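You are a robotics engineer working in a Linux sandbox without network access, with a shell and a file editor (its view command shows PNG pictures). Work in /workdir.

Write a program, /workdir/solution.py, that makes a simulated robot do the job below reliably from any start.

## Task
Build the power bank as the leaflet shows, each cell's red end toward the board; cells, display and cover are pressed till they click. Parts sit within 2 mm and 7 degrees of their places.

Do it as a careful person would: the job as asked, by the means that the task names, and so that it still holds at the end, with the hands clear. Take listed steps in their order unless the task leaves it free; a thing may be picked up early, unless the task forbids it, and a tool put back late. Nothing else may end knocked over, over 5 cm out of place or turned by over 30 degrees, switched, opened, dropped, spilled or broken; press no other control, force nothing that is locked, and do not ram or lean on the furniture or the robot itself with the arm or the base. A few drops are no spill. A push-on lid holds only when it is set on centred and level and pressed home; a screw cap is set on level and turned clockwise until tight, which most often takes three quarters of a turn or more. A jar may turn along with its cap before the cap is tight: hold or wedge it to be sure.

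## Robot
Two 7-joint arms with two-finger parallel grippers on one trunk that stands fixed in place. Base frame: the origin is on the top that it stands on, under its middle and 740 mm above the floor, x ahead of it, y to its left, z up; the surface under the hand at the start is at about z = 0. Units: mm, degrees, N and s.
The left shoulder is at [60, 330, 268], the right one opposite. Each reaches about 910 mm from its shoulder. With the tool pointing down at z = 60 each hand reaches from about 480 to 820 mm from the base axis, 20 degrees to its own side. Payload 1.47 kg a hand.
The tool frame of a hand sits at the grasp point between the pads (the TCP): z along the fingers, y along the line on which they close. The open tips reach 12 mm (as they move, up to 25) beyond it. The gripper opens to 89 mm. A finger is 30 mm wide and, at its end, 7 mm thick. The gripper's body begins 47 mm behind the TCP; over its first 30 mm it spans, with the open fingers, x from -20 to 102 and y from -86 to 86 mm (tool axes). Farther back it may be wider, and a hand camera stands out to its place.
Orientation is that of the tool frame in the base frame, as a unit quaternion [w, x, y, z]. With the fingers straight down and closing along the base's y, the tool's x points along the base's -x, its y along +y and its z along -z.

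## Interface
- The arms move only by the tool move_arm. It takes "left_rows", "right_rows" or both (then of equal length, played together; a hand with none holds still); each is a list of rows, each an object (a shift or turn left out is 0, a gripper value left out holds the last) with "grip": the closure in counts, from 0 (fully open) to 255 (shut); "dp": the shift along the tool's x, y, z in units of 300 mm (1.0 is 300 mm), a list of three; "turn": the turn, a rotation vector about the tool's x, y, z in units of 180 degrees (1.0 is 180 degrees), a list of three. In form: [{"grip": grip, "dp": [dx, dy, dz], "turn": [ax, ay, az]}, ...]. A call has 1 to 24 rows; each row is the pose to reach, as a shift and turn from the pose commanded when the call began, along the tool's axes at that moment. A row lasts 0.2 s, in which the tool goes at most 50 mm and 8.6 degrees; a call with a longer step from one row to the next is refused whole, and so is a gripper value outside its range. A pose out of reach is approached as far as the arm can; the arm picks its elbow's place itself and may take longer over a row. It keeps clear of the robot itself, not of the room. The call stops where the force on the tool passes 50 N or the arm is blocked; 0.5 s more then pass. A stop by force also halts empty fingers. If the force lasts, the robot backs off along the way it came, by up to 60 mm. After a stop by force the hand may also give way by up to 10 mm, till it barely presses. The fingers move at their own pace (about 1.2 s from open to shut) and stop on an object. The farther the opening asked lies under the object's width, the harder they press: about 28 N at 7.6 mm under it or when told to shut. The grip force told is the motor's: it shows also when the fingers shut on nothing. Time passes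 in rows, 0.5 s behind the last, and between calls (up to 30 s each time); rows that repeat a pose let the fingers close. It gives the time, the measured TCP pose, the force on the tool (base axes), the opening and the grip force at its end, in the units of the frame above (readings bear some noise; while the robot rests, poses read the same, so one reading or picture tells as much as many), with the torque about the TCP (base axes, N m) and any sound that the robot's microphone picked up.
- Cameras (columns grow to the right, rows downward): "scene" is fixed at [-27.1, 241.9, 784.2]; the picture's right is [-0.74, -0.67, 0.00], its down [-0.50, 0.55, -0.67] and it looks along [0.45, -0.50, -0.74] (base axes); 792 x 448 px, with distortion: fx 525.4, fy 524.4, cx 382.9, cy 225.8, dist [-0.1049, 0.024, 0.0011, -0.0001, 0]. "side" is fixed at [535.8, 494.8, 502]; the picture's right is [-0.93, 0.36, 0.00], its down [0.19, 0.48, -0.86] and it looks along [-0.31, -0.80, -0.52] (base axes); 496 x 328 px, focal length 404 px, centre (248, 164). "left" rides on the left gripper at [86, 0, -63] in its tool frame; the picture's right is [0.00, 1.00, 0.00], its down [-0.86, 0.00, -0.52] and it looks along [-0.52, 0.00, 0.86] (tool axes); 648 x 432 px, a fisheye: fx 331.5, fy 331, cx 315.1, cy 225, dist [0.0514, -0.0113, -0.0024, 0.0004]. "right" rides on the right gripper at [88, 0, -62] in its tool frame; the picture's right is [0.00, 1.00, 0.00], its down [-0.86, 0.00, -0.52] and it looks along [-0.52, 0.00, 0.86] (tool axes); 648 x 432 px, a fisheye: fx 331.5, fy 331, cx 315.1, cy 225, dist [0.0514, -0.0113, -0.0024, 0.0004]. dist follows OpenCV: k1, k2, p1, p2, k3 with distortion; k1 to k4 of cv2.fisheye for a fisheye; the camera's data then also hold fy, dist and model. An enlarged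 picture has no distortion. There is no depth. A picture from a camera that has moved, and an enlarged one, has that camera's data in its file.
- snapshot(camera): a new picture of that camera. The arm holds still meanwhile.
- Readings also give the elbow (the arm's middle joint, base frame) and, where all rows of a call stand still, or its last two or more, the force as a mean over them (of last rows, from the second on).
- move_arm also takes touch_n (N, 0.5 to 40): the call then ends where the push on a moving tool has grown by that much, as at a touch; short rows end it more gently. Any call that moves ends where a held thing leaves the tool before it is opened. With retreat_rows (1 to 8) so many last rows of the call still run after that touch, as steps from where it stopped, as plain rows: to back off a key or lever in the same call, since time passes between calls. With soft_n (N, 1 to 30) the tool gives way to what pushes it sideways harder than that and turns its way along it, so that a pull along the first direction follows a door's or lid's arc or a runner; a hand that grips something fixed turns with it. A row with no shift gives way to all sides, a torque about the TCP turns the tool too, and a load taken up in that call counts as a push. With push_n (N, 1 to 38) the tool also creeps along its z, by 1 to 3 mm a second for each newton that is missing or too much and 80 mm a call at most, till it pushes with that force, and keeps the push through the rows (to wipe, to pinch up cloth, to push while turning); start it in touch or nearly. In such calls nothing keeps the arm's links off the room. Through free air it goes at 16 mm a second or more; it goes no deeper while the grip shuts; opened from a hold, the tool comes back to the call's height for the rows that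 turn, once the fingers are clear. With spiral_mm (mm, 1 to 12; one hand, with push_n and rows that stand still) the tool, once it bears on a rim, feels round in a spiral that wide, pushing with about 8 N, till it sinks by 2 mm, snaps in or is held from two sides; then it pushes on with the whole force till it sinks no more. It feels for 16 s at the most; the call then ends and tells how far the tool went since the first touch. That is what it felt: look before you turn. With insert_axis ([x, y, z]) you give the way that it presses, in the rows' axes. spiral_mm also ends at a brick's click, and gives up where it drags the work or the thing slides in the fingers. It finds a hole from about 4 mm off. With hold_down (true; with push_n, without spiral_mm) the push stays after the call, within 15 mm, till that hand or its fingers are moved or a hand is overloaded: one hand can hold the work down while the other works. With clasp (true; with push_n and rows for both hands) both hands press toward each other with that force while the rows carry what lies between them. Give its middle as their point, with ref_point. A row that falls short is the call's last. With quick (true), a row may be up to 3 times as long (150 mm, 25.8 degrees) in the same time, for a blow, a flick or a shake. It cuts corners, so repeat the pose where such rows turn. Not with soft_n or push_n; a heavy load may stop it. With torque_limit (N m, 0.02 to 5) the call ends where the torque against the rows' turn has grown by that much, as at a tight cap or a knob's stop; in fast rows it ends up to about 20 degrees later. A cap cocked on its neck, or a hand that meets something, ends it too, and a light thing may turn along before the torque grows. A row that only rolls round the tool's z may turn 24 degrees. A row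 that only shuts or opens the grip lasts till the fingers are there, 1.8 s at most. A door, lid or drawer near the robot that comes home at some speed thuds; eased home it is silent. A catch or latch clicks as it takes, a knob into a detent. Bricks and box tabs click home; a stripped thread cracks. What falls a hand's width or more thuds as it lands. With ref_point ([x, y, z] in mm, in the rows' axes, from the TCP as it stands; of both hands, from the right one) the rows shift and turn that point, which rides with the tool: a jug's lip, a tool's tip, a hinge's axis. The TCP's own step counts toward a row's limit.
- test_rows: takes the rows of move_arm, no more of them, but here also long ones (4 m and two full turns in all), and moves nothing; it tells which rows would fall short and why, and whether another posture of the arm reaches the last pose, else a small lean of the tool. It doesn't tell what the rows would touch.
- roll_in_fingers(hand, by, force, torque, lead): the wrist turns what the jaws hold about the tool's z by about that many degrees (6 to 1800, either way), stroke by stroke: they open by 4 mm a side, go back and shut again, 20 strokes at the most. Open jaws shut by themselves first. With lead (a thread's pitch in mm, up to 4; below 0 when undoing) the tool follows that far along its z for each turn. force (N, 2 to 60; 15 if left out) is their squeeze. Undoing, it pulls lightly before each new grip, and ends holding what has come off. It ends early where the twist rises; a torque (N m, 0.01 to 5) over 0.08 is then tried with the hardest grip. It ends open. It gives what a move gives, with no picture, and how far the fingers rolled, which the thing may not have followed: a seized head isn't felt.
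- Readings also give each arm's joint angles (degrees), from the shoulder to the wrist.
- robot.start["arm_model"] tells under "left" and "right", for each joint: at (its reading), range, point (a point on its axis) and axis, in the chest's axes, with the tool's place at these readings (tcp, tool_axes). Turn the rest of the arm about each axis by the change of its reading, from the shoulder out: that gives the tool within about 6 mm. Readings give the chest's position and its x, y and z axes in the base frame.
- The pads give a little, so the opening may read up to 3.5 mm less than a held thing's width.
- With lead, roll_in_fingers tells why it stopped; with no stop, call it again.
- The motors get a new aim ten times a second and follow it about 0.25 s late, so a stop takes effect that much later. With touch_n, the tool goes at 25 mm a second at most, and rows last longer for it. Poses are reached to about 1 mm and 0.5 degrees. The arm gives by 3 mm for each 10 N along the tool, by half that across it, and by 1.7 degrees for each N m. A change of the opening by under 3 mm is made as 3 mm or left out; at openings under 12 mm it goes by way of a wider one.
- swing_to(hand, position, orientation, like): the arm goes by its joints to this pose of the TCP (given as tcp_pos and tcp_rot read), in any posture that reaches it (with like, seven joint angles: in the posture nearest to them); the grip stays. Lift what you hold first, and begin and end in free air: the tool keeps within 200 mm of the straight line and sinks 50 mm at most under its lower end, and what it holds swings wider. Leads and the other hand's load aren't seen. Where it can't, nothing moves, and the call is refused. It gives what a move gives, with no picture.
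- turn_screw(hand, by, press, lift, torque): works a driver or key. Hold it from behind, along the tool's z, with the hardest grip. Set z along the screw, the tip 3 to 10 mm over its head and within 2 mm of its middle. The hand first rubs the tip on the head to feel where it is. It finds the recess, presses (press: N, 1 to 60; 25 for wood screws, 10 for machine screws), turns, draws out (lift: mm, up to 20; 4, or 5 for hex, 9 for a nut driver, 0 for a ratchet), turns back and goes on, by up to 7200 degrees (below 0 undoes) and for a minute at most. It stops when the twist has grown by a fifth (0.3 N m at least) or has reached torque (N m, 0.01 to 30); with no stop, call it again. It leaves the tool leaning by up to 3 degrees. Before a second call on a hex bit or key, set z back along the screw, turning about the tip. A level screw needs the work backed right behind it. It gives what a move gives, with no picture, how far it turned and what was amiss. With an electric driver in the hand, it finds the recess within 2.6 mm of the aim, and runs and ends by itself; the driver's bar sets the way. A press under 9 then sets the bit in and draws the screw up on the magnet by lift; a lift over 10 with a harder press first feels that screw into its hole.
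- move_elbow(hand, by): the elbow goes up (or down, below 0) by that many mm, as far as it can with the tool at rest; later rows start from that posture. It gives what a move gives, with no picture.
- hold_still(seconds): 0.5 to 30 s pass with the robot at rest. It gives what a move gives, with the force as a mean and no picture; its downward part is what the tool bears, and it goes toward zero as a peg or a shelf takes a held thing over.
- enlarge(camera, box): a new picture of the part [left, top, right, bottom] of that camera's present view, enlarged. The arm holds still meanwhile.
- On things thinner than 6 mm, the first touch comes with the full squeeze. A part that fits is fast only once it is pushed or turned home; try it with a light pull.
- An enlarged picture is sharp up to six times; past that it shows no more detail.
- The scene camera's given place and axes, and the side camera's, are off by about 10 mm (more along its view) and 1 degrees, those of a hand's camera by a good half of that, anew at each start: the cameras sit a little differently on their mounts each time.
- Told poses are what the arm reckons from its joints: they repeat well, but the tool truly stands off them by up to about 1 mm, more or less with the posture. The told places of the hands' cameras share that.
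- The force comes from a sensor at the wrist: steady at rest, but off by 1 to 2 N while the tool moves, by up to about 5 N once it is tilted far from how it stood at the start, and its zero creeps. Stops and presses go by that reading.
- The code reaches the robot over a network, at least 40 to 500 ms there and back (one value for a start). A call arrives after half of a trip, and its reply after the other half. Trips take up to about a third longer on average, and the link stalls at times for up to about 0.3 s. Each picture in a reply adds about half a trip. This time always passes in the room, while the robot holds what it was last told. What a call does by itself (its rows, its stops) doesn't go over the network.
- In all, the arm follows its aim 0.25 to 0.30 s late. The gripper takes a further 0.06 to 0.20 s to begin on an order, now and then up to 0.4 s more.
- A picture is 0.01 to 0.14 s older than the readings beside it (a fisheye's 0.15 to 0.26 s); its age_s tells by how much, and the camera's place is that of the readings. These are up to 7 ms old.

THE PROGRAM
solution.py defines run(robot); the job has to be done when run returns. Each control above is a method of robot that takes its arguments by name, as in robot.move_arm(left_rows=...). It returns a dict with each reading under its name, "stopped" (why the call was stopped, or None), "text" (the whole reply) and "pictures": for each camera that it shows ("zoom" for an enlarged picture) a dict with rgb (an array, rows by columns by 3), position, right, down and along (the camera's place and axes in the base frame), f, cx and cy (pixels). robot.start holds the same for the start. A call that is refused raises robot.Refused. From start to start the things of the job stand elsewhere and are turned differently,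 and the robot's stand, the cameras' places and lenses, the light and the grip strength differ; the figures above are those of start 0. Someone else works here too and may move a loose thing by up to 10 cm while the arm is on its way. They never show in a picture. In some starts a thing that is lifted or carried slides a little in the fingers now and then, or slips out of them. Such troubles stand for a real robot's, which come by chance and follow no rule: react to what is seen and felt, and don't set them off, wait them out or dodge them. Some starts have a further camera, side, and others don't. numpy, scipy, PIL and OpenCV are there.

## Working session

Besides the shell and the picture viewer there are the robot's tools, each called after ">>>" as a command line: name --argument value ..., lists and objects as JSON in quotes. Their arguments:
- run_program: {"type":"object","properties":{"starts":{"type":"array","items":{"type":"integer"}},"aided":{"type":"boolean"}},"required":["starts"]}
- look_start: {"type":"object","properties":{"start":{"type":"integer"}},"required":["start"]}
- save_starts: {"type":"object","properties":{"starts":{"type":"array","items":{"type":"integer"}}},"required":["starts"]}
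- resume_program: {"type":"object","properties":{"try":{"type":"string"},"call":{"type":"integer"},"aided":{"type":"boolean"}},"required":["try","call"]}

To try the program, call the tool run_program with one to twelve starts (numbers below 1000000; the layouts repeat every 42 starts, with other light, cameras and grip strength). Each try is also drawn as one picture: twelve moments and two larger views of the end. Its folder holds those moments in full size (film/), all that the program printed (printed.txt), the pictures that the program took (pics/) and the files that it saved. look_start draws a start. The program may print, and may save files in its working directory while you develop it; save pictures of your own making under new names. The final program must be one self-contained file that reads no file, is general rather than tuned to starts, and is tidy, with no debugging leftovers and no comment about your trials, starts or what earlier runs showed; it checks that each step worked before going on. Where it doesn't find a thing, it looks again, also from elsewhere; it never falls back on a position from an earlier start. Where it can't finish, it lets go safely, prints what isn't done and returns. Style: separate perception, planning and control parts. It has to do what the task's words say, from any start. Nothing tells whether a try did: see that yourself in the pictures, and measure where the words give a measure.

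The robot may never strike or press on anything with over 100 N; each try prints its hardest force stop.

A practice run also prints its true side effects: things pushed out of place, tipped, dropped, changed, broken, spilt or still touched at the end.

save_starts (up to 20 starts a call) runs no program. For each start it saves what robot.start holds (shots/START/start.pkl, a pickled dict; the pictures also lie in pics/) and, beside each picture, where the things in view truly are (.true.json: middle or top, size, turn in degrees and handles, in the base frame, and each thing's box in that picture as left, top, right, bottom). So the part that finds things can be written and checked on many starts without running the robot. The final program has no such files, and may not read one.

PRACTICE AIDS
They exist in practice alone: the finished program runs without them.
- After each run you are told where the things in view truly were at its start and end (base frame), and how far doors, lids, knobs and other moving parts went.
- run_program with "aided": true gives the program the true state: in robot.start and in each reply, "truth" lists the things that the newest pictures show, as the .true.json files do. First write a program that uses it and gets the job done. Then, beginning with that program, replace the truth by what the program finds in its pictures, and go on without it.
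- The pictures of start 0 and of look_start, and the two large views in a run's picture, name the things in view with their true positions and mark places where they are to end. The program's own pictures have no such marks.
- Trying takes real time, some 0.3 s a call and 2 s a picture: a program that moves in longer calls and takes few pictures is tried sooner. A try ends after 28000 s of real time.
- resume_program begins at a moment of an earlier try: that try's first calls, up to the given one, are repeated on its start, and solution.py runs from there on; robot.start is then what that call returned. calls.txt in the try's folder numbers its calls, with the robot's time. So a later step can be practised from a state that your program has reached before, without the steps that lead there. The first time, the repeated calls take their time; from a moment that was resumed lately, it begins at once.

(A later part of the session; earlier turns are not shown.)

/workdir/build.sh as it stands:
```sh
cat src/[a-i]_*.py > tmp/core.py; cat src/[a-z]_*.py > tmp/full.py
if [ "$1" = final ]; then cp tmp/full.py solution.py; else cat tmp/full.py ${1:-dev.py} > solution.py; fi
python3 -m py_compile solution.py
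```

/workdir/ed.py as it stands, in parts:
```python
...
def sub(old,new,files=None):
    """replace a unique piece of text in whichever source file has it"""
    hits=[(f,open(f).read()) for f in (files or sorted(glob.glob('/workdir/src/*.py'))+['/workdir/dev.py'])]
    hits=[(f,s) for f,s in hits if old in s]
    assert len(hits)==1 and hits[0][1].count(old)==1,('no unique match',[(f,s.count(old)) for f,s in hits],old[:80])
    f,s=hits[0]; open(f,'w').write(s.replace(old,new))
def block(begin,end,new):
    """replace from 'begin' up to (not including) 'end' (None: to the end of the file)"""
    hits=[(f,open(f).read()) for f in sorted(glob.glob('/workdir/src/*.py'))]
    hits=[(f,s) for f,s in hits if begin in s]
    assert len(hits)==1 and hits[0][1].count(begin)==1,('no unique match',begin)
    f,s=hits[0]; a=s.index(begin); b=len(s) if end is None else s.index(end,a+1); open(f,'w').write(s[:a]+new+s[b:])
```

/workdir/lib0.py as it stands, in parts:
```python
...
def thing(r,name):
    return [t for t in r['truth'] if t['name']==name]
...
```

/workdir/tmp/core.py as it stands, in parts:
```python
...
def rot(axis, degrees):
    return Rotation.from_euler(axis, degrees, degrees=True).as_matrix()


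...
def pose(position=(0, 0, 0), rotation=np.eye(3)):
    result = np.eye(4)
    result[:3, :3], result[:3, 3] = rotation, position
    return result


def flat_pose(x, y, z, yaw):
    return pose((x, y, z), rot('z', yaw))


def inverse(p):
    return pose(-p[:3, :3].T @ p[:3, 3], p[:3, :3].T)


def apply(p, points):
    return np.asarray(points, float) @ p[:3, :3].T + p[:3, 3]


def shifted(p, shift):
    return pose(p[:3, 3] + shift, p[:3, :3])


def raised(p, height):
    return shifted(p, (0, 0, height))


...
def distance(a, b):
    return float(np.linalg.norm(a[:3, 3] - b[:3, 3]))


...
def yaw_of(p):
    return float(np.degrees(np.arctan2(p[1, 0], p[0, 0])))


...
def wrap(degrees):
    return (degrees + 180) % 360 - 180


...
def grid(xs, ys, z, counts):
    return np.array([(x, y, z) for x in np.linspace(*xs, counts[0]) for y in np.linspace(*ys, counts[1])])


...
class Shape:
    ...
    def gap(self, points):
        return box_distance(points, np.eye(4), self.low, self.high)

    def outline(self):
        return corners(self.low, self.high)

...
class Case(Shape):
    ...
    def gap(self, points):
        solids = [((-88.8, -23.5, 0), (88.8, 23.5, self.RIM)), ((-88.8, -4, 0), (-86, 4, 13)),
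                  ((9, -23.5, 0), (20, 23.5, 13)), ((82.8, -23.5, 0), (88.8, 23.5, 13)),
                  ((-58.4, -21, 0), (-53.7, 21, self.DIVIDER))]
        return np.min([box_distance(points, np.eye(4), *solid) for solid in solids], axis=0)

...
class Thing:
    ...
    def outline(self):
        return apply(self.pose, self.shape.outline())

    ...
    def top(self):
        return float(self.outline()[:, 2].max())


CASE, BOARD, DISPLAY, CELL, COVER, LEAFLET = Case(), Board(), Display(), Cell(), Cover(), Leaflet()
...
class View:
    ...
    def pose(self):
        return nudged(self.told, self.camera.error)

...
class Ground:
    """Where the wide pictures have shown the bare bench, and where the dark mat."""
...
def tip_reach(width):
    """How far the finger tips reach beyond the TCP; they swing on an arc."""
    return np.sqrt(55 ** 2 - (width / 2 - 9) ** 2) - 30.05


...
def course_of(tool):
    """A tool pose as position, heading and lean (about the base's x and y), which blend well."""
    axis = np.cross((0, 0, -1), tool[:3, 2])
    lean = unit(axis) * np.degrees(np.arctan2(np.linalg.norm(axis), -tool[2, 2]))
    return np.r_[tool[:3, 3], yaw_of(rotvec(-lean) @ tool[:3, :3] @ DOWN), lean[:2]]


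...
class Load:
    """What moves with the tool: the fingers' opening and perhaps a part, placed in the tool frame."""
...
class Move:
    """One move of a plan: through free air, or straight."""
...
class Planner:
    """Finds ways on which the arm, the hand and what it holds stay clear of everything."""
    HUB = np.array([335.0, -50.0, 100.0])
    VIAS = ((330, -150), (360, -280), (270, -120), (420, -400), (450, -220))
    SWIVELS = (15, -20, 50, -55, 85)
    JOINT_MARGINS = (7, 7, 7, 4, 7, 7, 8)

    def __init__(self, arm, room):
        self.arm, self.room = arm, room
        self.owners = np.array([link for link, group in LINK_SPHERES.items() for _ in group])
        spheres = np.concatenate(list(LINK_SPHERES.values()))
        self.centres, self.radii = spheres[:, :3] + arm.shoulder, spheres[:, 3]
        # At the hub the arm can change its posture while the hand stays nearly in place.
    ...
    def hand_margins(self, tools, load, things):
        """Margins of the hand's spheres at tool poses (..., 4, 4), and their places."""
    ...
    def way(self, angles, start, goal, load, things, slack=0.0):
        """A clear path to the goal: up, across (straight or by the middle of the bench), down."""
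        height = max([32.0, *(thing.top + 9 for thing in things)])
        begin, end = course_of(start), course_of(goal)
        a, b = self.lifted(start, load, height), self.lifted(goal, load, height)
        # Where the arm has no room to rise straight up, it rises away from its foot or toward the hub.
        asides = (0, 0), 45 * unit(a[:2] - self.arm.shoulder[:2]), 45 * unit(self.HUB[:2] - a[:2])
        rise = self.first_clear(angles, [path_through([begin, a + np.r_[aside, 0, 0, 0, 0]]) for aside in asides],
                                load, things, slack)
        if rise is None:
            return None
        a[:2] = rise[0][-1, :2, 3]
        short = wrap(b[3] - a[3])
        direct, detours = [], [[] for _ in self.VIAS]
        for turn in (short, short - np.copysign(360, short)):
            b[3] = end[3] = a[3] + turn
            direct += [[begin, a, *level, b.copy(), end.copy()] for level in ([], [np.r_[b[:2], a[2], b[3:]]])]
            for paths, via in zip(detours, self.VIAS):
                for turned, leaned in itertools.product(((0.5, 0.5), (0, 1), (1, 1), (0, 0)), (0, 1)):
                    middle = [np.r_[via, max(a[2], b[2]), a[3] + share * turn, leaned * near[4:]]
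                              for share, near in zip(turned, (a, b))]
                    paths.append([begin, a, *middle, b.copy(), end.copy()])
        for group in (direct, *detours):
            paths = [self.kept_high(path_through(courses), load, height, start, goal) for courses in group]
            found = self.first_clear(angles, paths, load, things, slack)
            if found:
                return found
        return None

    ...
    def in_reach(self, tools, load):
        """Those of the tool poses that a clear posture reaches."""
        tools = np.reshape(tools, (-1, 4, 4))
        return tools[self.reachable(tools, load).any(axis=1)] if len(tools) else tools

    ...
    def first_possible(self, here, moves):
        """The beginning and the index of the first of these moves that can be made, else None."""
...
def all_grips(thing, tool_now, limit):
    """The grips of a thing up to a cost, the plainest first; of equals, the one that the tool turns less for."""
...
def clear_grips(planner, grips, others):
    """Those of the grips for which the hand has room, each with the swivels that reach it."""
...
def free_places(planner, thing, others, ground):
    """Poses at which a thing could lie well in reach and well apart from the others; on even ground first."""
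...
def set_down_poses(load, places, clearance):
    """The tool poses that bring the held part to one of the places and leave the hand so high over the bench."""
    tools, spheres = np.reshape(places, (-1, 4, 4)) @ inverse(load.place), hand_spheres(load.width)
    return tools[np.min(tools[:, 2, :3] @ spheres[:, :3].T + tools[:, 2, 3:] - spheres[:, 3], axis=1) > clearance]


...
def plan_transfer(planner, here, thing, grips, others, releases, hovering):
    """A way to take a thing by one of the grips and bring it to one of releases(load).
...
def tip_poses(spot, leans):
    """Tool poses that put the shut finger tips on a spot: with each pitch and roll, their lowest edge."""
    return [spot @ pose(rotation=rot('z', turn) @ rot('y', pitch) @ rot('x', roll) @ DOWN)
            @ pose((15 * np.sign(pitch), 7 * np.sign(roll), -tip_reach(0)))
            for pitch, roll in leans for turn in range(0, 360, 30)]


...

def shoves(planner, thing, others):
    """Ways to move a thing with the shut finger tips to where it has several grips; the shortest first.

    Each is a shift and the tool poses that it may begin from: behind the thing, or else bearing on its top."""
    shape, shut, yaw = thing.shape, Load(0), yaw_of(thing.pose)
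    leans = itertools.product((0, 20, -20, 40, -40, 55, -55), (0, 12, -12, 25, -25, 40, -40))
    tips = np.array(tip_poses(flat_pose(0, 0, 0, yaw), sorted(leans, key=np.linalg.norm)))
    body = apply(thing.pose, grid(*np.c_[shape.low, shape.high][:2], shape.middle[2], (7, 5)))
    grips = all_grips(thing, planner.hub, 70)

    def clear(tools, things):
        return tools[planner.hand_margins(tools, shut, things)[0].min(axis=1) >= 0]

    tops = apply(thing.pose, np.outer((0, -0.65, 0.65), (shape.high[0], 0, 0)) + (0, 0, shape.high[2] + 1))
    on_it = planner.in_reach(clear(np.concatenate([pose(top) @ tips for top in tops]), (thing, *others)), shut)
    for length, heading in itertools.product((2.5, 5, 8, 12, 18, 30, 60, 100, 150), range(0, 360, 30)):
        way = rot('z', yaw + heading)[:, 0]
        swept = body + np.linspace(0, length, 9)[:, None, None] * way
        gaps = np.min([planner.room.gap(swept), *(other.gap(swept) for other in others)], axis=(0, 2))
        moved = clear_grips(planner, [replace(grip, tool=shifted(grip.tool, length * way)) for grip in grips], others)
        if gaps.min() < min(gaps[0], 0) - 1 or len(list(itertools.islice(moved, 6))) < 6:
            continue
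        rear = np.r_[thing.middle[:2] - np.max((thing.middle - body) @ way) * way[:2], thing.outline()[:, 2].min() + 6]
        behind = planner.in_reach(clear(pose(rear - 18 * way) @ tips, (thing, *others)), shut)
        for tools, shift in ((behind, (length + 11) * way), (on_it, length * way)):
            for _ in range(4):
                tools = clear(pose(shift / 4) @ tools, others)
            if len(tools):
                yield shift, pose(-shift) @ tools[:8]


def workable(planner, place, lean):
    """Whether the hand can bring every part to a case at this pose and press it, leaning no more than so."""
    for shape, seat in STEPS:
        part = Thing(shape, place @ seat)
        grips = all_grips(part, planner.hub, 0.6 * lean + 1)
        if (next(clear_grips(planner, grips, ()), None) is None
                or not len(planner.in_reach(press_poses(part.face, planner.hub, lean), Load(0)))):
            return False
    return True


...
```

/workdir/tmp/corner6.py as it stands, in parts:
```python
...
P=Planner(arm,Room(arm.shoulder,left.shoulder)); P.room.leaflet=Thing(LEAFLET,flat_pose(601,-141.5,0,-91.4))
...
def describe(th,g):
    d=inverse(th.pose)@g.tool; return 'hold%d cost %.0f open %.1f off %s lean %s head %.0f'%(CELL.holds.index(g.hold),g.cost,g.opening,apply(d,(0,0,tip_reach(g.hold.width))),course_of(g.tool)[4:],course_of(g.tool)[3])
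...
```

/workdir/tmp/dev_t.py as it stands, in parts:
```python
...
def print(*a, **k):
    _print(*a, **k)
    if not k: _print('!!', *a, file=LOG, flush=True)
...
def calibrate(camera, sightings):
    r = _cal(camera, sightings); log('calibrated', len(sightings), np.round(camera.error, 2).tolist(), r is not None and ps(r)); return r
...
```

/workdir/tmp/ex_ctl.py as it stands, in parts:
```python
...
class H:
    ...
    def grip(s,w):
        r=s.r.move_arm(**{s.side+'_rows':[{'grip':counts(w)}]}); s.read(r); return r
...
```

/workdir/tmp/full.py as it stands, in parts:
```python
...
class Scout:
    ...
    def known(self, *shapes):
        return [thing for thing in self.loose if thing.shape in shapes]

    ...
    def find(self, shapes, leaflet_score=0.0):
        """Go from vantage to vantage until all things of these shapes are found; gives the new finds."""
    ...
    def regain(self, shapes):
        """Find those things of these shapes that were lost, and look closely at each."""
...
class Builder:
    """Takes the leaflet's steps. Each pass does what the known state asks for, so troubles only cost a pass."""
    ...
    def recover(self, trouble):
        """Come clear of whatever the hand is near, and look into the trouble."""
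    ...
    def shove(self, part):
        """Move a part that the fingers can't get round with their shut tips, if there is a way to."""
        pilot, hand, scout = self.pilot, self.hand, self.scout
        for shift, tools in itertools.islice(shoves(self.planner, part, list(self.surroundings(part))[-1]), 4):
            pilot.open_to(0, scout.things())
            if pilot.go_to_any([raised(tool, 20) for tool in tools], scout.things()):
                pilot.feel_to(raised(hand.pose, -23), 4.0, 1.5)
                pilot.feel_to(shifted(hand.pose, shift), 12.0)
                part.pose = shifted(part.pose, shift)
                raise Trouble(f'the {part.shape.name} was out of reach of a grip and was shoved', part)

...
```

```bash
cd /workdir && cat > tmp/e76.py <<'EOF'
from ed import *
sub("""    VIAS = ((330, -150), (360, -280), (270, -120), (420, -400), (450, -220))
""","""    # Spots that a way may go by, each with how much higher it then goes.
    VIAS = ((330, -150, 0), (360, -280, 0), (270, -120, 0), (420, -400, 0), (450, -220, 0), (420, -400, 35))
""")
sub("""            for paths, via in zip(detours, self.VIAS):
                for turned, leaned in itertools.product(((0.5, 0.5), (0, 1), (1, 1), (0, 0)), (0, 1)):
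                    middle = [np.r_[via, max(a[2], b[2]), a[3] + share * turn, leaned * near[4:]]
                              for share, near in zip(turned, (a, b))]
                    paths.append([begin, a, *middle, b.copy(), end.copy()])
""","""            for paths, (*via, more) in zip(detours, self.VIAS):
                for turned, leaned in itertools.product(((0.5, 0.5), (0, 1), (1, 1), (0, 0)), (0, 1)):
                    middle = [np.r_[via, max(a[2], b[2]), a[3] + share * turn, leaned * near[4:]]
                              for share, near in zip(turned, (a, b))]
                    paths.append([begin, *(np.array([a, *middle, b]) + (0, 0, more, 0, 0, 0)), end.copy()])
""")
block("def shoves(planner, thing, others):","def workable(planner, place, lean):",'''def shoves(planner, thing, others):
    """Ways to move a thing with the shut finger tips to where it has several grips; the shortest first.

    Each is a shift and the tool poses that it may begin from: just behind the thing, or else bearing on its top."""
    shape, shut, yaw = thing.shape, Load(0), yaw_of(thing.pose)
    leans = itertools.product((0, 20, -20, 40, -40, 55, -55), (0, 12, -12, 25, -25, 40, -40))
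    tips = np.array(tip_poses(flat_pose(0, 0, 0, yaw), sorted(leans, key=np.linalg.norm)))
    body = apply(thing.pose, grid(*np.c_[shape.low, shape.high][:2], shape.middle[2], (7, 5)))
    grips, foot = all_grips(thing, planner.hub, 70), np.r_[thing.middle[:2], thing.outline()[:, 2].min() + 6]

    def is_clear(tools, things):
        return planner.hand_margins(tools, shut, things)[0].min(axis=1) >= 0

    def starts(spots):
        tools = np.concatenate([pose(spot) @ tips for spot in spots])
        return tools[is_clear(tools, (thing, *others))]

    on_it = starts(apply(thing.pose, np.outer((0, -0.65, 0.65), (shape.high[0], 0, 0)) + (0, 0, shape.high[2] + 1)))
    for length, heading in itertools.product((2.5, 5, 8, 12, 18, 30, 60, 100, 150), range(0, 360, 30)):
        way, across, _ = rot('z', yaw + heading).T
        swept = body + np.linspace(0, length, 9)[:, None, None] * way
        gaps = np.min([planner.room.gap(swept), *(other.gap(swept) for other in others)], axis=(0, 2))
        moved = clear_grips(planner, [replace(grip, tool=shifted(grip.tool, length * way)) for grip in grips], others)
        if gaps.min() < min(gaps[0], 0) - 1 or len(list(itertools.islice(moved, 6))) < 6:
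            continue
        rear, side = (np.max((body - thing.middle) @ axis) for axis in (way, across))
        behind = starts([foot + share * side * across - (rear + more) * way
                         for share in (0, 0.6, -0.6) for more in (3, 8, 13, 18)])
        options = [(behind[~is_clear(pose(5.5 * way) @ behind, (thing,))], (length + 5.5) * way)]
        if shape is not CELL or abs(across @ thing.pose[:3, 0]) < 0.6:    # a cell would roll from under the tips
            options.append((on_it, length * way - (0, 0, 3)))
        for tools, shift in options:
            for share in (0.25, 0.5, 0.75, 1):
                tools = tools[is_clear(pose(share * shift) @ tools, others)]
            tools = planner.in_reach(tools[::1 + len(tools) // 200], shut)
            if len(tools):
                yield shift, tools[:12]


''')
sub("part.pose = shifted(part.pose, shift)","part.pose = shifted(part.pose, shift * (1, 1, 0))")
EOF
cp -r src tmp/src_e75; cat ed.py; PYTHONPATH=. python3 tmp/e76.py && sh build.sh && cat > tmp/corner9.py <<'EOF'
import sys; sys.path.insert(0,'tmp')
from corner6 import *
for x,y,a in ((555.6,-402.6,79.8),(575,-420,60),(590,-440,10),(560,-385,-20),(600,-430,100),(400,-489,2)):
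    c=Thing(CELL,flat_pose(x,y,9.2,a)); t=time.time(); places=free_places(P,c,others,Ground())
    pl=plan_transfer(P,here,c,all_grips(c,P.hub,np.inf),others,lambda load:set_down_poses(load,places,1.2),False)
    print(x,y,a,pl and describe(c,pl.grip),'%.0fs'%(time.time()-t)); t=time.time()
    for s,tl in itertools.islice(shoves(P,c,others),4):
        r=P.first_possible(here,[Move(raised(q,20),Load(0),(c,*others),True) for q in tl])
        print('    shove',s.round(),len(tl),r and (apply(inverse(c.pose)@tl[r[1]],(0,0,tip_reach(0))),course_of(tl[r[1]])[3:]),'%.0fs'%(time.time()-t),flush=True)
        if r: break
EOF
OMP_NUM_THREADS=1 timeout 570 python3 tmp/corner9.py
```

```text
import glob
def sub(old,new,files=None):
    """replace a unique piece of text in whichever source file has it"""
    hits=[(f,open(f).read()) for f in (files or sorted(glob.glob('/workdir/src/*.py'))+['/workdir/dev.py'])]
    hits=[(f,s) for f,s in hits if old in s]
    assert len(hits)==1 and hits[0][1].count(old)==1,('no unique match',[(f,s.count(old)) for f,s in hits],old[:80])
    f,s=hits[0]; open(f,'w').write(s.replace(old,new))
def block(begin,end,new):
    """replace from 'begin' up to (not including) 'end' (None: to the end of the file)"""
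    hits=[(f,open(f).read()) for f in sorted(glob.glob('/workdir/src/*.py'))]
    hits=[(f,s) for f,s in hits if begin in s]
    assert len(hits)==1 and hits[0][1].count(begin)==1,('no unique match',begin)
    f,s=hits[0]; a=s.index(begin); b=len(s) if end is None else s.index(end,a+1); open(f,'w').write(s[:a]+new+s[b:])
555.6 -402.6 79.8 hold2 cost 93 open 63.4 off [-22.   -0.   -4.5] lean [0. 0.] head -58 7s
    shove [-35.   6.   0.] 12 (array([-19.5, -26.3,   1.9]), array([169.8,  -3.5, -19.7])) 41s
575 -420 60 None 3s
    shove [-3. -4. -3.] 12 (array([ 0. ,  0. , 10.2]), array([150.,   0.,   0.])) 16s
590 -440 10 hold0 cost 23 open 23.8 off [-8.  -0.4 -3. ] lean [-7.9 -1.4] head -170 7s
    shove [8. 1. 0.] 12 (array([-46.4,  -3.4,  -1.7]), array([-50. ,  -7.7,   9.2])) 2s
560 -385 -20 None 1s
    shove [-30.  -5.  -3.] 10 (array([-14.8,  -0. ,  13.2]), array([ 70. ,  -8.6, -23.5])) 39s
600 -430 100 None 5s
    shove [-62.  22.   0.] 2 None 50s
    shove [-65. -11.   0.] 5 None 60s
    shove [-99.  36.   0.] 2 None 67s
    shove [-104.  -18.    0.] 2 None 70s
400 -489 2 hold1 cost 54 open 76.0 off [-0.   4.4  4.6] lean [-50.   -1.7] head 92 1s
```

```bash
cd /workdir && cat > tmp/dev_u.py <<'EOF'


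# ---- experiment: shoves
class Done(Exception): pass
_adv = Builder.advance
def attempt(s, part):
    before = part.pose.copy(); n = len(s.scout.known(part.shape))
    try: s.shove(part); print('no shove')
    except Trouble as t:
        s.recover(t)
        if len(s.scout.known(part.shape)) < n: s.scout.regain([part.shape])
        after = min(s.scout.known(part.shape), key=lambda c: distance(c.pose, before))
        print(part.shape.name, t, 'wanted', LAST[0].round(), 'moved', (after.pose[:3, 3] - before[:3, 3]).round(), 'turned %.0f' % wrap(yaw_of(after.pose) - yaw_of(before))); s.scout.reviews = []
        return after
LAST, _shoves = [None], shoves
def advance(s, shape, seat):
    global shoves
    scout = s.scout
    scout.find([CASE]); scout.calibrate(); scout.find(scout.SHAPES, 0.45)
    def logged(*a):
        for x in _shoves(*a): LAST[0] = x[0]; yield x
    shoves = logged
    far = max(scout.known(CELL), key=lambda c: c.pose[0, 3] - c.pose[1, 3])
    attempt(s, far)
    for part, lean, roll in ((min(scout.known(CELL), key=lambda c: abs(c.pose[0, 3] - 400) + abs(c.pose[1, 3] + 100)), 0, 0), (None, 40, 0), (None, 20, 25)):
        part = part or last
        def top(planner, thing, others):
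            way = thing.pose[:3, 0] * np.sign(300 - thing.pose[0, 3] + 1e-3) * np.sign(thing.pose[0, 0])
            tools = pose(apply(thing.pose, (0, 0, 10.2))) @ np.array(tip_poses(flat_pose(0, 0, 0, yaw_of(thing.pose)), {(lean, roll), (-lean, -roll)}))
            tools = tools[planner.hand_margins(tools, Load(0), (thing, *others))[0].min(axis=1) >= 0]
            LAST[0] = 30 * way - (0, 0, 3); yield LAST[0], planner.in_reach(tools, Load(0))
        shoves = top
        last = attempt(s, part) or part
    raise Done()
Builder.advance = advance
_run2 = run
def run(robot):
    global traceback
    _tb = traceback
    class traceback:
        format_exc = staticmethod(lambda: 'done' if isinstance(sys.exc_info()[1], Done) else _tb.format_exc())
    _run2(robot)
EOF
cat dev.py tmp/dev_u.py > tmp/dev_t.py; sh build.sh tmp/dev_t.py
```

```text
(no output)
```

>>> run_program --starts '[101,17]' --aided true

```text
start 101: the program ran to its end; ended at 255 s after 118 calls; force stops 0; side effects: none; picture: runs/061_start101/film.png
truly, at the start (base frame, mm): power bank case middle [325.0, -134.0, 10.0], turned 81.0 degrees; charger board middle [298.0, 36.0, 14.0], turned -70.0 degrees; purple cell middle [437.0, -56.0, 12.0], turned 22.0 degrees; purple cell middle [197.0, -276.0, 9.0], turned -168.0 degrees; purple cell middle [183.0, -200.0, 9.0], turned 104.0 degrees; purple cell middle [557.0, -402.0, 9.0], turned 80.0 degrees; charge display middle [368.0, 61.0, 14.0], turned -70.0 degrees; power bank cover middle [421.0, -252.0, 10.0], turned -76.0 degrees; power bank leaflet middle [601.0, -142.0, 133.0], turned -91.0 degrees; small parts mat middle [330.0, 48.0, 5.0], turned -70.0 degrees; scrap tray middle [349.0, 213.0, 11.0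], turned -90.0 degrees; black work mat middle [354.0, -138.0, 2.0], turned -90.0 degrees; cell mat middle [349.0, -323.0, 4.0], turned -90.0 degrees; orange phone leaflet middle [583.0, 398.0, 133.0], turned -90.0 degrees
truly, at the end (base frame, mm): power bank case middle [324.0, -135.0, 10.0], turned 81.0 degrees; charger board middle [298.0, 36.0, 14.0], turned -70.0 degrees; purple cell middle [427.0, -43.0, 12.0], turned 31.0 degrees; purple cell middle [197.0, -276.0, 9.0], turned -168.0 degrees; purple cell middle [183.0, -200.0, 9.0], turned 104.0 degrees; purple cell middle [534.0, -391.0, 9.0], turned 47.0 degrees; charge display middle [368.0, 61.0, 14.0], turned -70.0 degrees; power bank cover middle [421.0, -252.0, 10.0], turned -76.0 degrees; black work mat middle [353.0, -138.0, 2.0], turned -90.0 degrees; small parts mat middle [330.0, 48.0, 5.0], turned -70.0 degrees; power bank leaflet middle [601.0, -142.0, 133.0], turned -91.0 degrees; scrap tray middle [349.0, 213.0, 11.0], turned -90.0 degrees; cell mat middle [349.0, -323.0, 4.0], turned -90.0 degrees; phone cover middle [319.0, 398.0, 29.0], turned -90.0 degrees; orange phone leaflet middle [583.0, 398.0, 133.0], turned -90.0 degrees; blue battery middle [379.0, 590.0, 14.0], turned -90.0 degrees
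cell the cell was out of reach of a grip and was shoved wanted [-35.   6.   0.] moved [-22.  11.  -0.] turned -33
cell the cell was out of reach of a grip and was shoved wanted [-28. -12.  -4.] moved [-1. -1. -1.] turned -0
cell the cell was out of reach of a grip and was shoved wanted [-28. -12.  -3.] moved [-1.  1. -1.] turned 0
cell the cell was out of reach of a grip and was shoved wanted [-28. -12.  -3.] moved [-7. 13.  1.] turned 8
done
calls 118 pictures 36 cpu 77

start 17: the program ran to its end; ended at 251 s after 121 calls; force stops 0; side effects: none; picture: runs/061_start17/film.png
truly, at the start (base frame, mm): power bank case middle [325.0, -134.0, 10.0], turned 81.0 degrees; charger board middle [298.0, 36.0, 14.0], turned -70.0 degrees; purple cell middle [437.0, -56.0, 12.0], turned 22.0 degrees; purple cell middle [197.0, -276.0, 9.0], turned -168.0 degrees; purple cell middle [183.0, -200.0, 9.0], turned 104.0 degrees; purple cell middle [557.0, -402.0, 9.0], turned 80.0 degrees; charge display middle [368.0, 61.0, 14.0], turned -70.0 degrees; power bank cover middle [421.0, -252.0, 10.0], turned -76.0 degrees; power bank leaflet middle [601.0, -142.0, 133.0], turned -91.0 degrees; small parts mat middle [330.0, 48.0, 5.0], turned -70.0 degrees; cell mat middle [349.0, -323.0, 4.0], turned -90.0 degrees; black work mat middle [354.0, -138.0, 2.0], turned -90.0 degrees; scrap tray middle [349.0, 213.0, 11.0], turned -90.0 degrees; orange phone leaflet middle [583.0, 398.0, 133.0], turned -90.0 degrees
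truly, at the end (base frame, mm): power bank case middle [324.0, -134.0, 10.0], turned 81.0 degrees; charger board middle [298.0, 36.0, 14.0], turned -70.0 degrees; purple cell middle [423.0, -39.0, 12.0], turned 42.0 degrees; purple cell middle [197.0, -276.0, 9.0], turned -168.0 degrees; purple cell middle [183.0, -200.0, 9.0], turned 104.0 degrees; purple cell middle [524.0, -397.0, 9.0], turned 80.0 degrees; charge display middle [368.0, 61.0, 14.0], turned -70.0 degrees; power bank cover middle [421.0, -252.0, 10.0], turned -76.0 degrees; black work mat middle [353.0, -138.0, 2.0], turned -90.0 degrees; small parts mat middle [330.0, 48.0, 5.0], turned -70.0 degrees; power bank leaflet middle [601.0, -142.0, 133.0], turned -91.0 degrees; scrap tray middle [349.0, 213.0, 11.0], turned -90.0 degrees; cell mat middle [349.0, -323.0, 4.0], turned -90.0 degrees; phone cover middle [319.0, 398.0, 29.0], turned -90.0 degrees; orange phone leaflet middle [583.0, 398.0, 133.0], turned -90.0 degrees; green parts mat middle [339.0, 590.0, 5.0], turned -90.0 degrees
cell the cell was out of reach of a grip and was shoved wanted [-35.   6.   0.] moved [-32.   5.   0.] turned 0
cell the cell was out of reach of a grip and was shoved wanted [-28. -12.  -5.] moved [-2. -1. -1.] turned -0
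cell the cell was out of reach of a grip and was shoved wanted [-28. -12.  -3.] moved [-1.  0.  0.] turned 0
cell the cell was out of reach of a grip and was shoved wanted [-28. -12.  -3.] moved [-10.  18.   1.] turned 19
done
calls 121 pictures 36 cpu 74
```

```bash
cd /workdir && ls && wc -l src/*.py && cat build.sh && grep -n "shove" src/*.py
```

```text
__pycache__
build.sh
build_ex.sh
ctx.sh
dev.py
ed.py
ex.py
lg.sh
lib0.py
mkcore.sh
mont.py
pics
runs
shots
show.py
solution.py
src
start0
tmp
truth.py
   122 src/a_head.py
   474 src/b_parts.py
   321 src/d_fit.py
   110 src/e_find.py
    64 src/f_arm.py
   316 src/g_plan.py
   253 src/h_grips.py
   256 src/i_hand.py
   569 src/j_task.py
  2485 total
cat src/[a-i]_*.py > tmp/core.py; cat src/[a-z]_*.py > tmp/full.py
if [ "$1" = final ]; then cp tmp/full.py solution.py; else cat tmp/full.py ${1:-dev.py} > solution.py; fi
python3 -m py_compile solution.py
src/h_grips.py:177:def shoves(planner, thing, others):
src/j_task.py:378:        """With no way to any of these parts, lay a thing elsewhere that hems one of them in, or shove the part."""
src/j_task.py:385:                self.shove(part)
src/j_task.py:388:    def shove(self, part):
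src/j_task.py:391:        for shift, tools in itertools.islice(shoves(self.planner, part, list(self.surroundings(part))[-1]), 4):
src/j_task.py:397:                raise Trouble(f'the {part.shape.name} was out of reach of a grip and was shoved', part)
```

```bash
cd /workdir && cat src/h_grips.py
```

```text
@dataclass(eq=False)
class Grip:
    """A tool pose that takes a part, and where the part then is in the tool frame."""
    hold: Hold
    tool: np.ndarray
    place: np.ndarray
    opening: float
    cost: float

    def back(self, length):
        return nudged(self.tool, (0, 0, -length, 0, 0, 0))

    @property
    def hover(self):
        return self.back(55)


def skewed_extent(shape, hold, skew):
    """How much farther a part reaches toward each finger when the hand is skewed against it."""
    half, length = hold.width / 2, shape.high[1 if hold.turn else 0]
    c, s = np.cos(np.radians(skew)), abs(np.sin(np.radians(skew)))
    return round(min(half * c + length * s, (half + 15 * s) / c) - half)


def all_grips(thing, tool_now, limit):
    """The grips of a thing up to a cost, the plainest first; of equals, the one that the tool turns less for."""
    grips, shape = [], thing.shape
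    for hold in shape.holds:
        back, across = pose((0, 0, -tip_reach(hold.width))), rot('z', hold.turn)
        askew = [(rot('x', roll) @ rot('z', skew), abs(roll) * (1 if roll in shape.rolls else 5) + 2 * abs(skew),
                  skewed_extent(shape, hold, skew)) for roll in hold.rolls for skew in hold.skews]
        for pitch, flip in itertools.product(np.arange(-hold.pitch, hold.pitch + 1, 10), (0, 180)):
            lean = rot('y', pitch)
            rotation = across @ lean @ rot('z', flip) @ DOWN
            # A leaning finger holds with its lower corner, which therefore comes near the middle.
            corner = 15 * np.sign(pitch) * (max(0.0, 1 - abs(pitch) / 40) * np.eye(3)[0] - lean[:, 0])
            sink = min(0.07 * abs(pitch), 2.4) * (shape.low[2] < 0)
            for (rank, level), offset in itertools.product(enumerate(hold.levels), hold.offsets):
                tool = pose(across @ (corner + (offset, 0, level - sink)), rotation) @ back
                cost = hold.cost + 0.4 * abs(offset - hold.offsets[0]) + 0.6 * abs(pitch) + 5 * rank
                # The shutting fingers turn a skewed part about this point, till it is square to them.
                pivot, place = np.array((0 if hold.turn else offset, 0, 0)), inverse(tool)
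                grips += [Grip(hold, thing.pose @ pose(pivot - turn @ pivot, turn) @ tool, place,
                               hold.width + 2 * (play + wider), cost + more + tight)
                          for turn, more, wider in askew for play, tight in hold.plays
                          if cost + more + tight <= limit]
    return sorted(grips, key=lambda grip: grip.cost - grip.tool[:3, 0] @ tool_now[:3, 0])


def clear_grips(planner, grips, others):
    """Those of the grips for which the hand has room, each with the swivels that reach it."""
    for first in range(0, len(grips), 120):
        batch, found = grips[first:first + 120], []
        for opening in {grip.opening for grip in batch}:
            group, load = [grip for grip in batch if grip.opening == opening], Load(opening)
            margins = planner.hand_margins(np.array([grip.tool for grip in group]), load, others)[0]
            group = list(itertools.compress(group, margins.min(axis=1) >= 0))
            if group:
                found += zip(group, planner.reachable(np.array([grip.tool for grip in group]), load))
        yield from sorted((entry for entry in found if entry[1].any()), key=lambda entry: batch.index(entry[0]))


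def release_width(width):
    return width + 4.5


def seat_releases(planner, load, seat, things):
    """Tool poses from which the held part can be let go onto its seat, the gentlest first."""
    shape, found = load.shape, []
    falls = np.arange(0, shape.drop + 0.1, 0.5)
    for roll in shape.rolls:
        tools = np.array([seat @ pose((0, 0, shape.proud + fall), rot('x', roll)) @ inverse(load.place)
                          for fall in falls])
        clear = planner.hand_margins(tools, Load(release_width(load.width)), things)[0].min(axis=1) >= 0
        if clear.any():
            found.append((falls[clear][0] + 0.5 * abs(roll), tools[clear][0]))
    return [tool for _, tool in sorted(found, key=lambda entry: entry[0])]


def free_places(planner, thing, others, ground):
    """Poses at which a thing could lie well in reach and well apart from the others; on even ground first."""
    shape, spots = thing.shape, np.mgrid[160:460:20, -330:30:20].reshape(2, -1).T
    radii = np.linalg.norm(spots - planner.arm.shoulder[:2], axis=1)
    footprint = grid((shape.low[0] - 4, shape.high[0] + 4), (shape.low[1] - 12, shape.high[1] + 12), 0, (13, 5))
    found = []
    for (x, y), turn in itertools.product(spots[(radii > 280) & (radii < 440)], (0, 30, -30, 60, -60, 90, -90, 180)):
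        place = flat_pose(x, y, 1.5 - shape.low[2], yaw_of(thing.pose) + turn)
        points = apply(place, footprint)
        if all(other.gap(points).min() > 12 for other in others) and planner.room.gap(points).min() > 70:
            evenness = ground.evenness(points[thing.gap(points) > 10])
            found.append((distance(place, thing.pose) + 0.3 * abs(turn) - 3000 * min(evenness, 0.97), place))
    return [place for _, place in sorted(found, key=lambda entry: entry[0])]


def set_down_poses(load, places, clearance):
    """The tool poses that bring the held part to one of the places and leave the hand so high over the bench."""
    tools, spheres = np.reshape(places, (-1, 4, 4)) @ inverse(load.place), hand_spheres(load.width)
    return tools[np.min(tools[:, 2, :3] @ spheres[:, :3].T + tools[:, 2, 3:] - spheres[:, 3], axis=1) > clearance]


def as_held(tool, thing, places):
    """The tool poses that bring a held thing down at one of the places just as it is turned."""
    height = thing.outline()[:, 2].min()
    return [shifted(tool, (*(place[:2, 3] - thing.pose[:2, 3]), -height)) for place in places[:400]]


def lies_on(part, case):
    """Whether some of a part is over the case."""
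    points = apply(inverse(case.pose), np.r_[part.outline(), [part.middle]])
    return bool(np.any(np.all(np.abs(points[:, :2]) < np.array(case.shape.high[:2]) - 2, axis=1)))


def spacing(a, b):
    """About how far two things are apart."""
    low, high = a.shape.low, a.shape.high
    points = grid((low[0], high[0]), (low[1], high[1]), a.shape.middle[2], (9, 3))
    return float(b.gap(apply(a.pose, points)).min())


def pick_moves(thing, grip, others, hovering):
    empty, held = Load(grip.opening), Load(grip.hold.width, thing.shape, grip.place)
    above = grip.back(APPROACH[0]) if hovering else grip.hover
    return [Move(above, empty, (thing, *others), free=not hovering), Move(grip.tool, empty, others),
            Move(raised(grip.tool, CARRY), held, others)]


def place_moves(load, release, others):
    return [Move(raised(release, 40), load, others, free=True), Move(release, load, others)]


@dataclass
class Transfer:
    begin: Beginning
    grip: Grip
    release: np.ndarray


def plan_transfer(planner, here, thing, grips, others, releases, hovering):
    """A way to take a thing by one of the grips and bring it to one of releases(load).

    A hand that hovers already keeps its posture, and may use up some of the margins left for the unforeseen."""
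    tried, slack = [], 5.0 * hovering
    for grip, swivels in clear_grips(planner, grips, others):
        if sum(angle_between(grip.tool, tool) < 1 for tool in tried) >= 2:
            continue
        load = Load(grip.hold.width, thing.shape, grip.place)
        goals = planner.in_reach(releases(load)[:24], load)[:3]
        if not len(goals):
            continue
        for begin in [here] if hovering else planner.beginnings(here, swivels):
            angles = planner.rehearse(begin.angles, begin.tool, pick_moves(thing, grip, others, hovering), slack)
            for goal in goals if angles is not None else ():
                lifted = raised(grip.tool, CARRY)
                if planner.rehearse(angles, lifted, place_moves(load, goal, others), slack) is not None:
                    return Transfer(begin, grip, goal)
        tried.append(grip.tool)
        if len(tried) > 30:
            break
    return None


def tip_poses(spot, leans):
    """Tool poses that put the shut finger tips on a spot: with each pitch and roll, their lowest edge."""
    return [spot @ pose(rotation=rot('z', turn) @ rot('y', pitch) @ rot('x', roll) @ DOWN)
            @ pose((15 * np.sign(pitch), 7 * np.sign(roll), -tip_reach(0)))
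            for pitch, roll in leans for turn in range(0, 360, 30)]


def press_poses(spot, tool_now, lean):
    """Tool poses that press on a spot; along its x and least turned first."""
    return sorted(tip_poses(spot, {(lean, 0), (-lean, 0)}),
                  key=lambda tool: -tool[:3, 0] @ tool_now[:3, 0] - 9 * abs(tool[:3, 0] @ spot[:3, 0]))


def shoves(planner, thing, others):
    """Ways to move a thing with the shut finger tips to where it has several grips; the shortest first.

    Each is a shift and the tool poses that it may begin from: just behind the thing, or else bearing on its top."""
    shape, shut, yaw = thing.shape, Load(0), yaw_of(thing.pose)
    leans = itertools.product((0, 20, -20, 40, -40, 55, -55), (0, 12, -12, 25, -25, 40, -40))
    tips = np.array(tip_poses(flat_pose(0, 0, 0, yaw), sorted(leans, key=np.linalg.norm)))
    body = apply(thing.pose, grid(*np.c_[shape.low, shape.high][:2], shape.middle[2], (7, 5)))
    grips, foot = all_grips(thing, planner.hub, 70), np.r_[thing.middle[:2], thing.outline()[:, 2].min() + 6]

    def is_clear(tools, things):
        return planner.hand_margins(tools, shut, things)[0].min(axis=1) >= 0

    def starts(spots):
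        tools = np.concatenate([pose(spot) @ tips for spot in spots])
        return tools[is_clear(tools, (thing, *others))]

    on_it = starts(apply(thing.pose, np.outer((0, -0.65, 0.65), (shape.high[0], 0, 0)) + (0, 0, shape.high[2] + 1)))
    for length, heading in itertools.product((2.5, 5, 8, 12, 18, 30, 60, 100, 150), range(0, 360, 30)):
        way, across, _ = rot('z', yaw + heading).T
        swept = body + np.linspace(0, length, 9)[:, None, None] * way
        gaps = np.min([planner.room.gap(swept), *(other.gap(swept) for other in others)], axis=(0, 2))
        moved = clear_grips(planner, [replace(grip, tool=shifted(grip.tool, length * way)) for grip in grips], others)
        if gaps.min() < min(gaps[0], 0) - 1 or len(list(itertools.islice(moved, 6))) < 6:
            continue
        rear, side = (np.max((body - thing.middle) @ axis) for axis in (way, across))
        behind = starts([foot + share * side * across - (rear + more) * way
                         for share in (0, 0.6, -0.6) for more in (3, 8, 13, 18)])
        options = [(behind[~is_clear(pose(5.5 * way) @ behind, (thing,))], (length + 5.5) * way)]
        if shape is not CELL or abs(across @ thing.pose[:3, 0]) < 0.6:    # a cell would roll from under the tips
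            options.append((on_it, length * way - (0, 0, 3)))
        for tools, shift in options:
            for share in (0.25, 0.5, 0.75, 1):
                tools = tools[is_clear(pose(share * shift) @ tools, others)]
            tools = planner.in_reach(tools[::1 + len(tools) // 200], shut)
            if len(tools):
                yield shift, tools[:12]


def workable(planner, place, lean):
    """Whether the hand can bring every part to a case at this pose and press it, leaning no more than so."""
    for shape, seat in STEPS:
        part = Thing(shape, place @ seat)
        grips = all_grips(part, planner.hub, 0.6 * lean + 1)
        if (next(clear_grips(planner, grips, ()), None) is None
                or not len(planner.in_reach(press_poses(part.face, planner.hub, lean), Load(0)))):
            return False
    return True


def look_pose(mount, point, distance_mm, heading, pitch=0.0, roll=0.0):
    """The tool pose from which the camera (at 'mount' in the tool frame) has a point in its middle."""
    rotation = rot('z', heading) @ DOWN @ rot('y', pitch) @ rot('x', roll)
    return pose(point - rotation @ apply(mount, (0, 0, distance_mm)), rotation)


def looks_at(planner, mount, load, point, distance_mm):
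    """The tool poses in reach from which the camera sees a point; the plainest first."""
    return planner.in_reach([look_pose(mount, point, distance_mm, 180 + planner.bearing(point) + turn, pitch, roll)
                             for pitch, roll in ((0, 0), (20, 0), (5, 20), (5, -20), (-15, 0), (35, 0))
                             for turn in (0, 35, -35, 70, -70, 105, -105, 140, -140)], load)


def most_varied(tools, count):
    """Some of the tool poses that differ most in their turn, in the order of their headings."""
    chosen = list(tools[:1])
    while len(chosen) < min(count, len(tools)):
        ways = np.array([np.r_[tool[:3, 0], 3 * tool[:3, 2]] for tool in (*chosen, *tools)])
        gaps = np.linalg.norm(ways[len(chosen):, None] - ways[:len(chosen)], axis=-1).min(axis=1)
        chosen.append(tools[gaps.argmax()])
    return sorted(chosen, key=lambda tool: wrap(course_of(tool)[3] - course_of(tools[0])[3]))


def vantage(planner, bearing, radius, height, pitch):
    """A tool pose high over the bench, with the camera on the side away from the arm's base."""
    x, y, _ = planner.arm.shoulder + rot('z', bearing) @ (radius, 0, 0)
    return pose((x, y, height), rot('z', bearing + 180) @ DOWN @ rot('y', pitch))
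```

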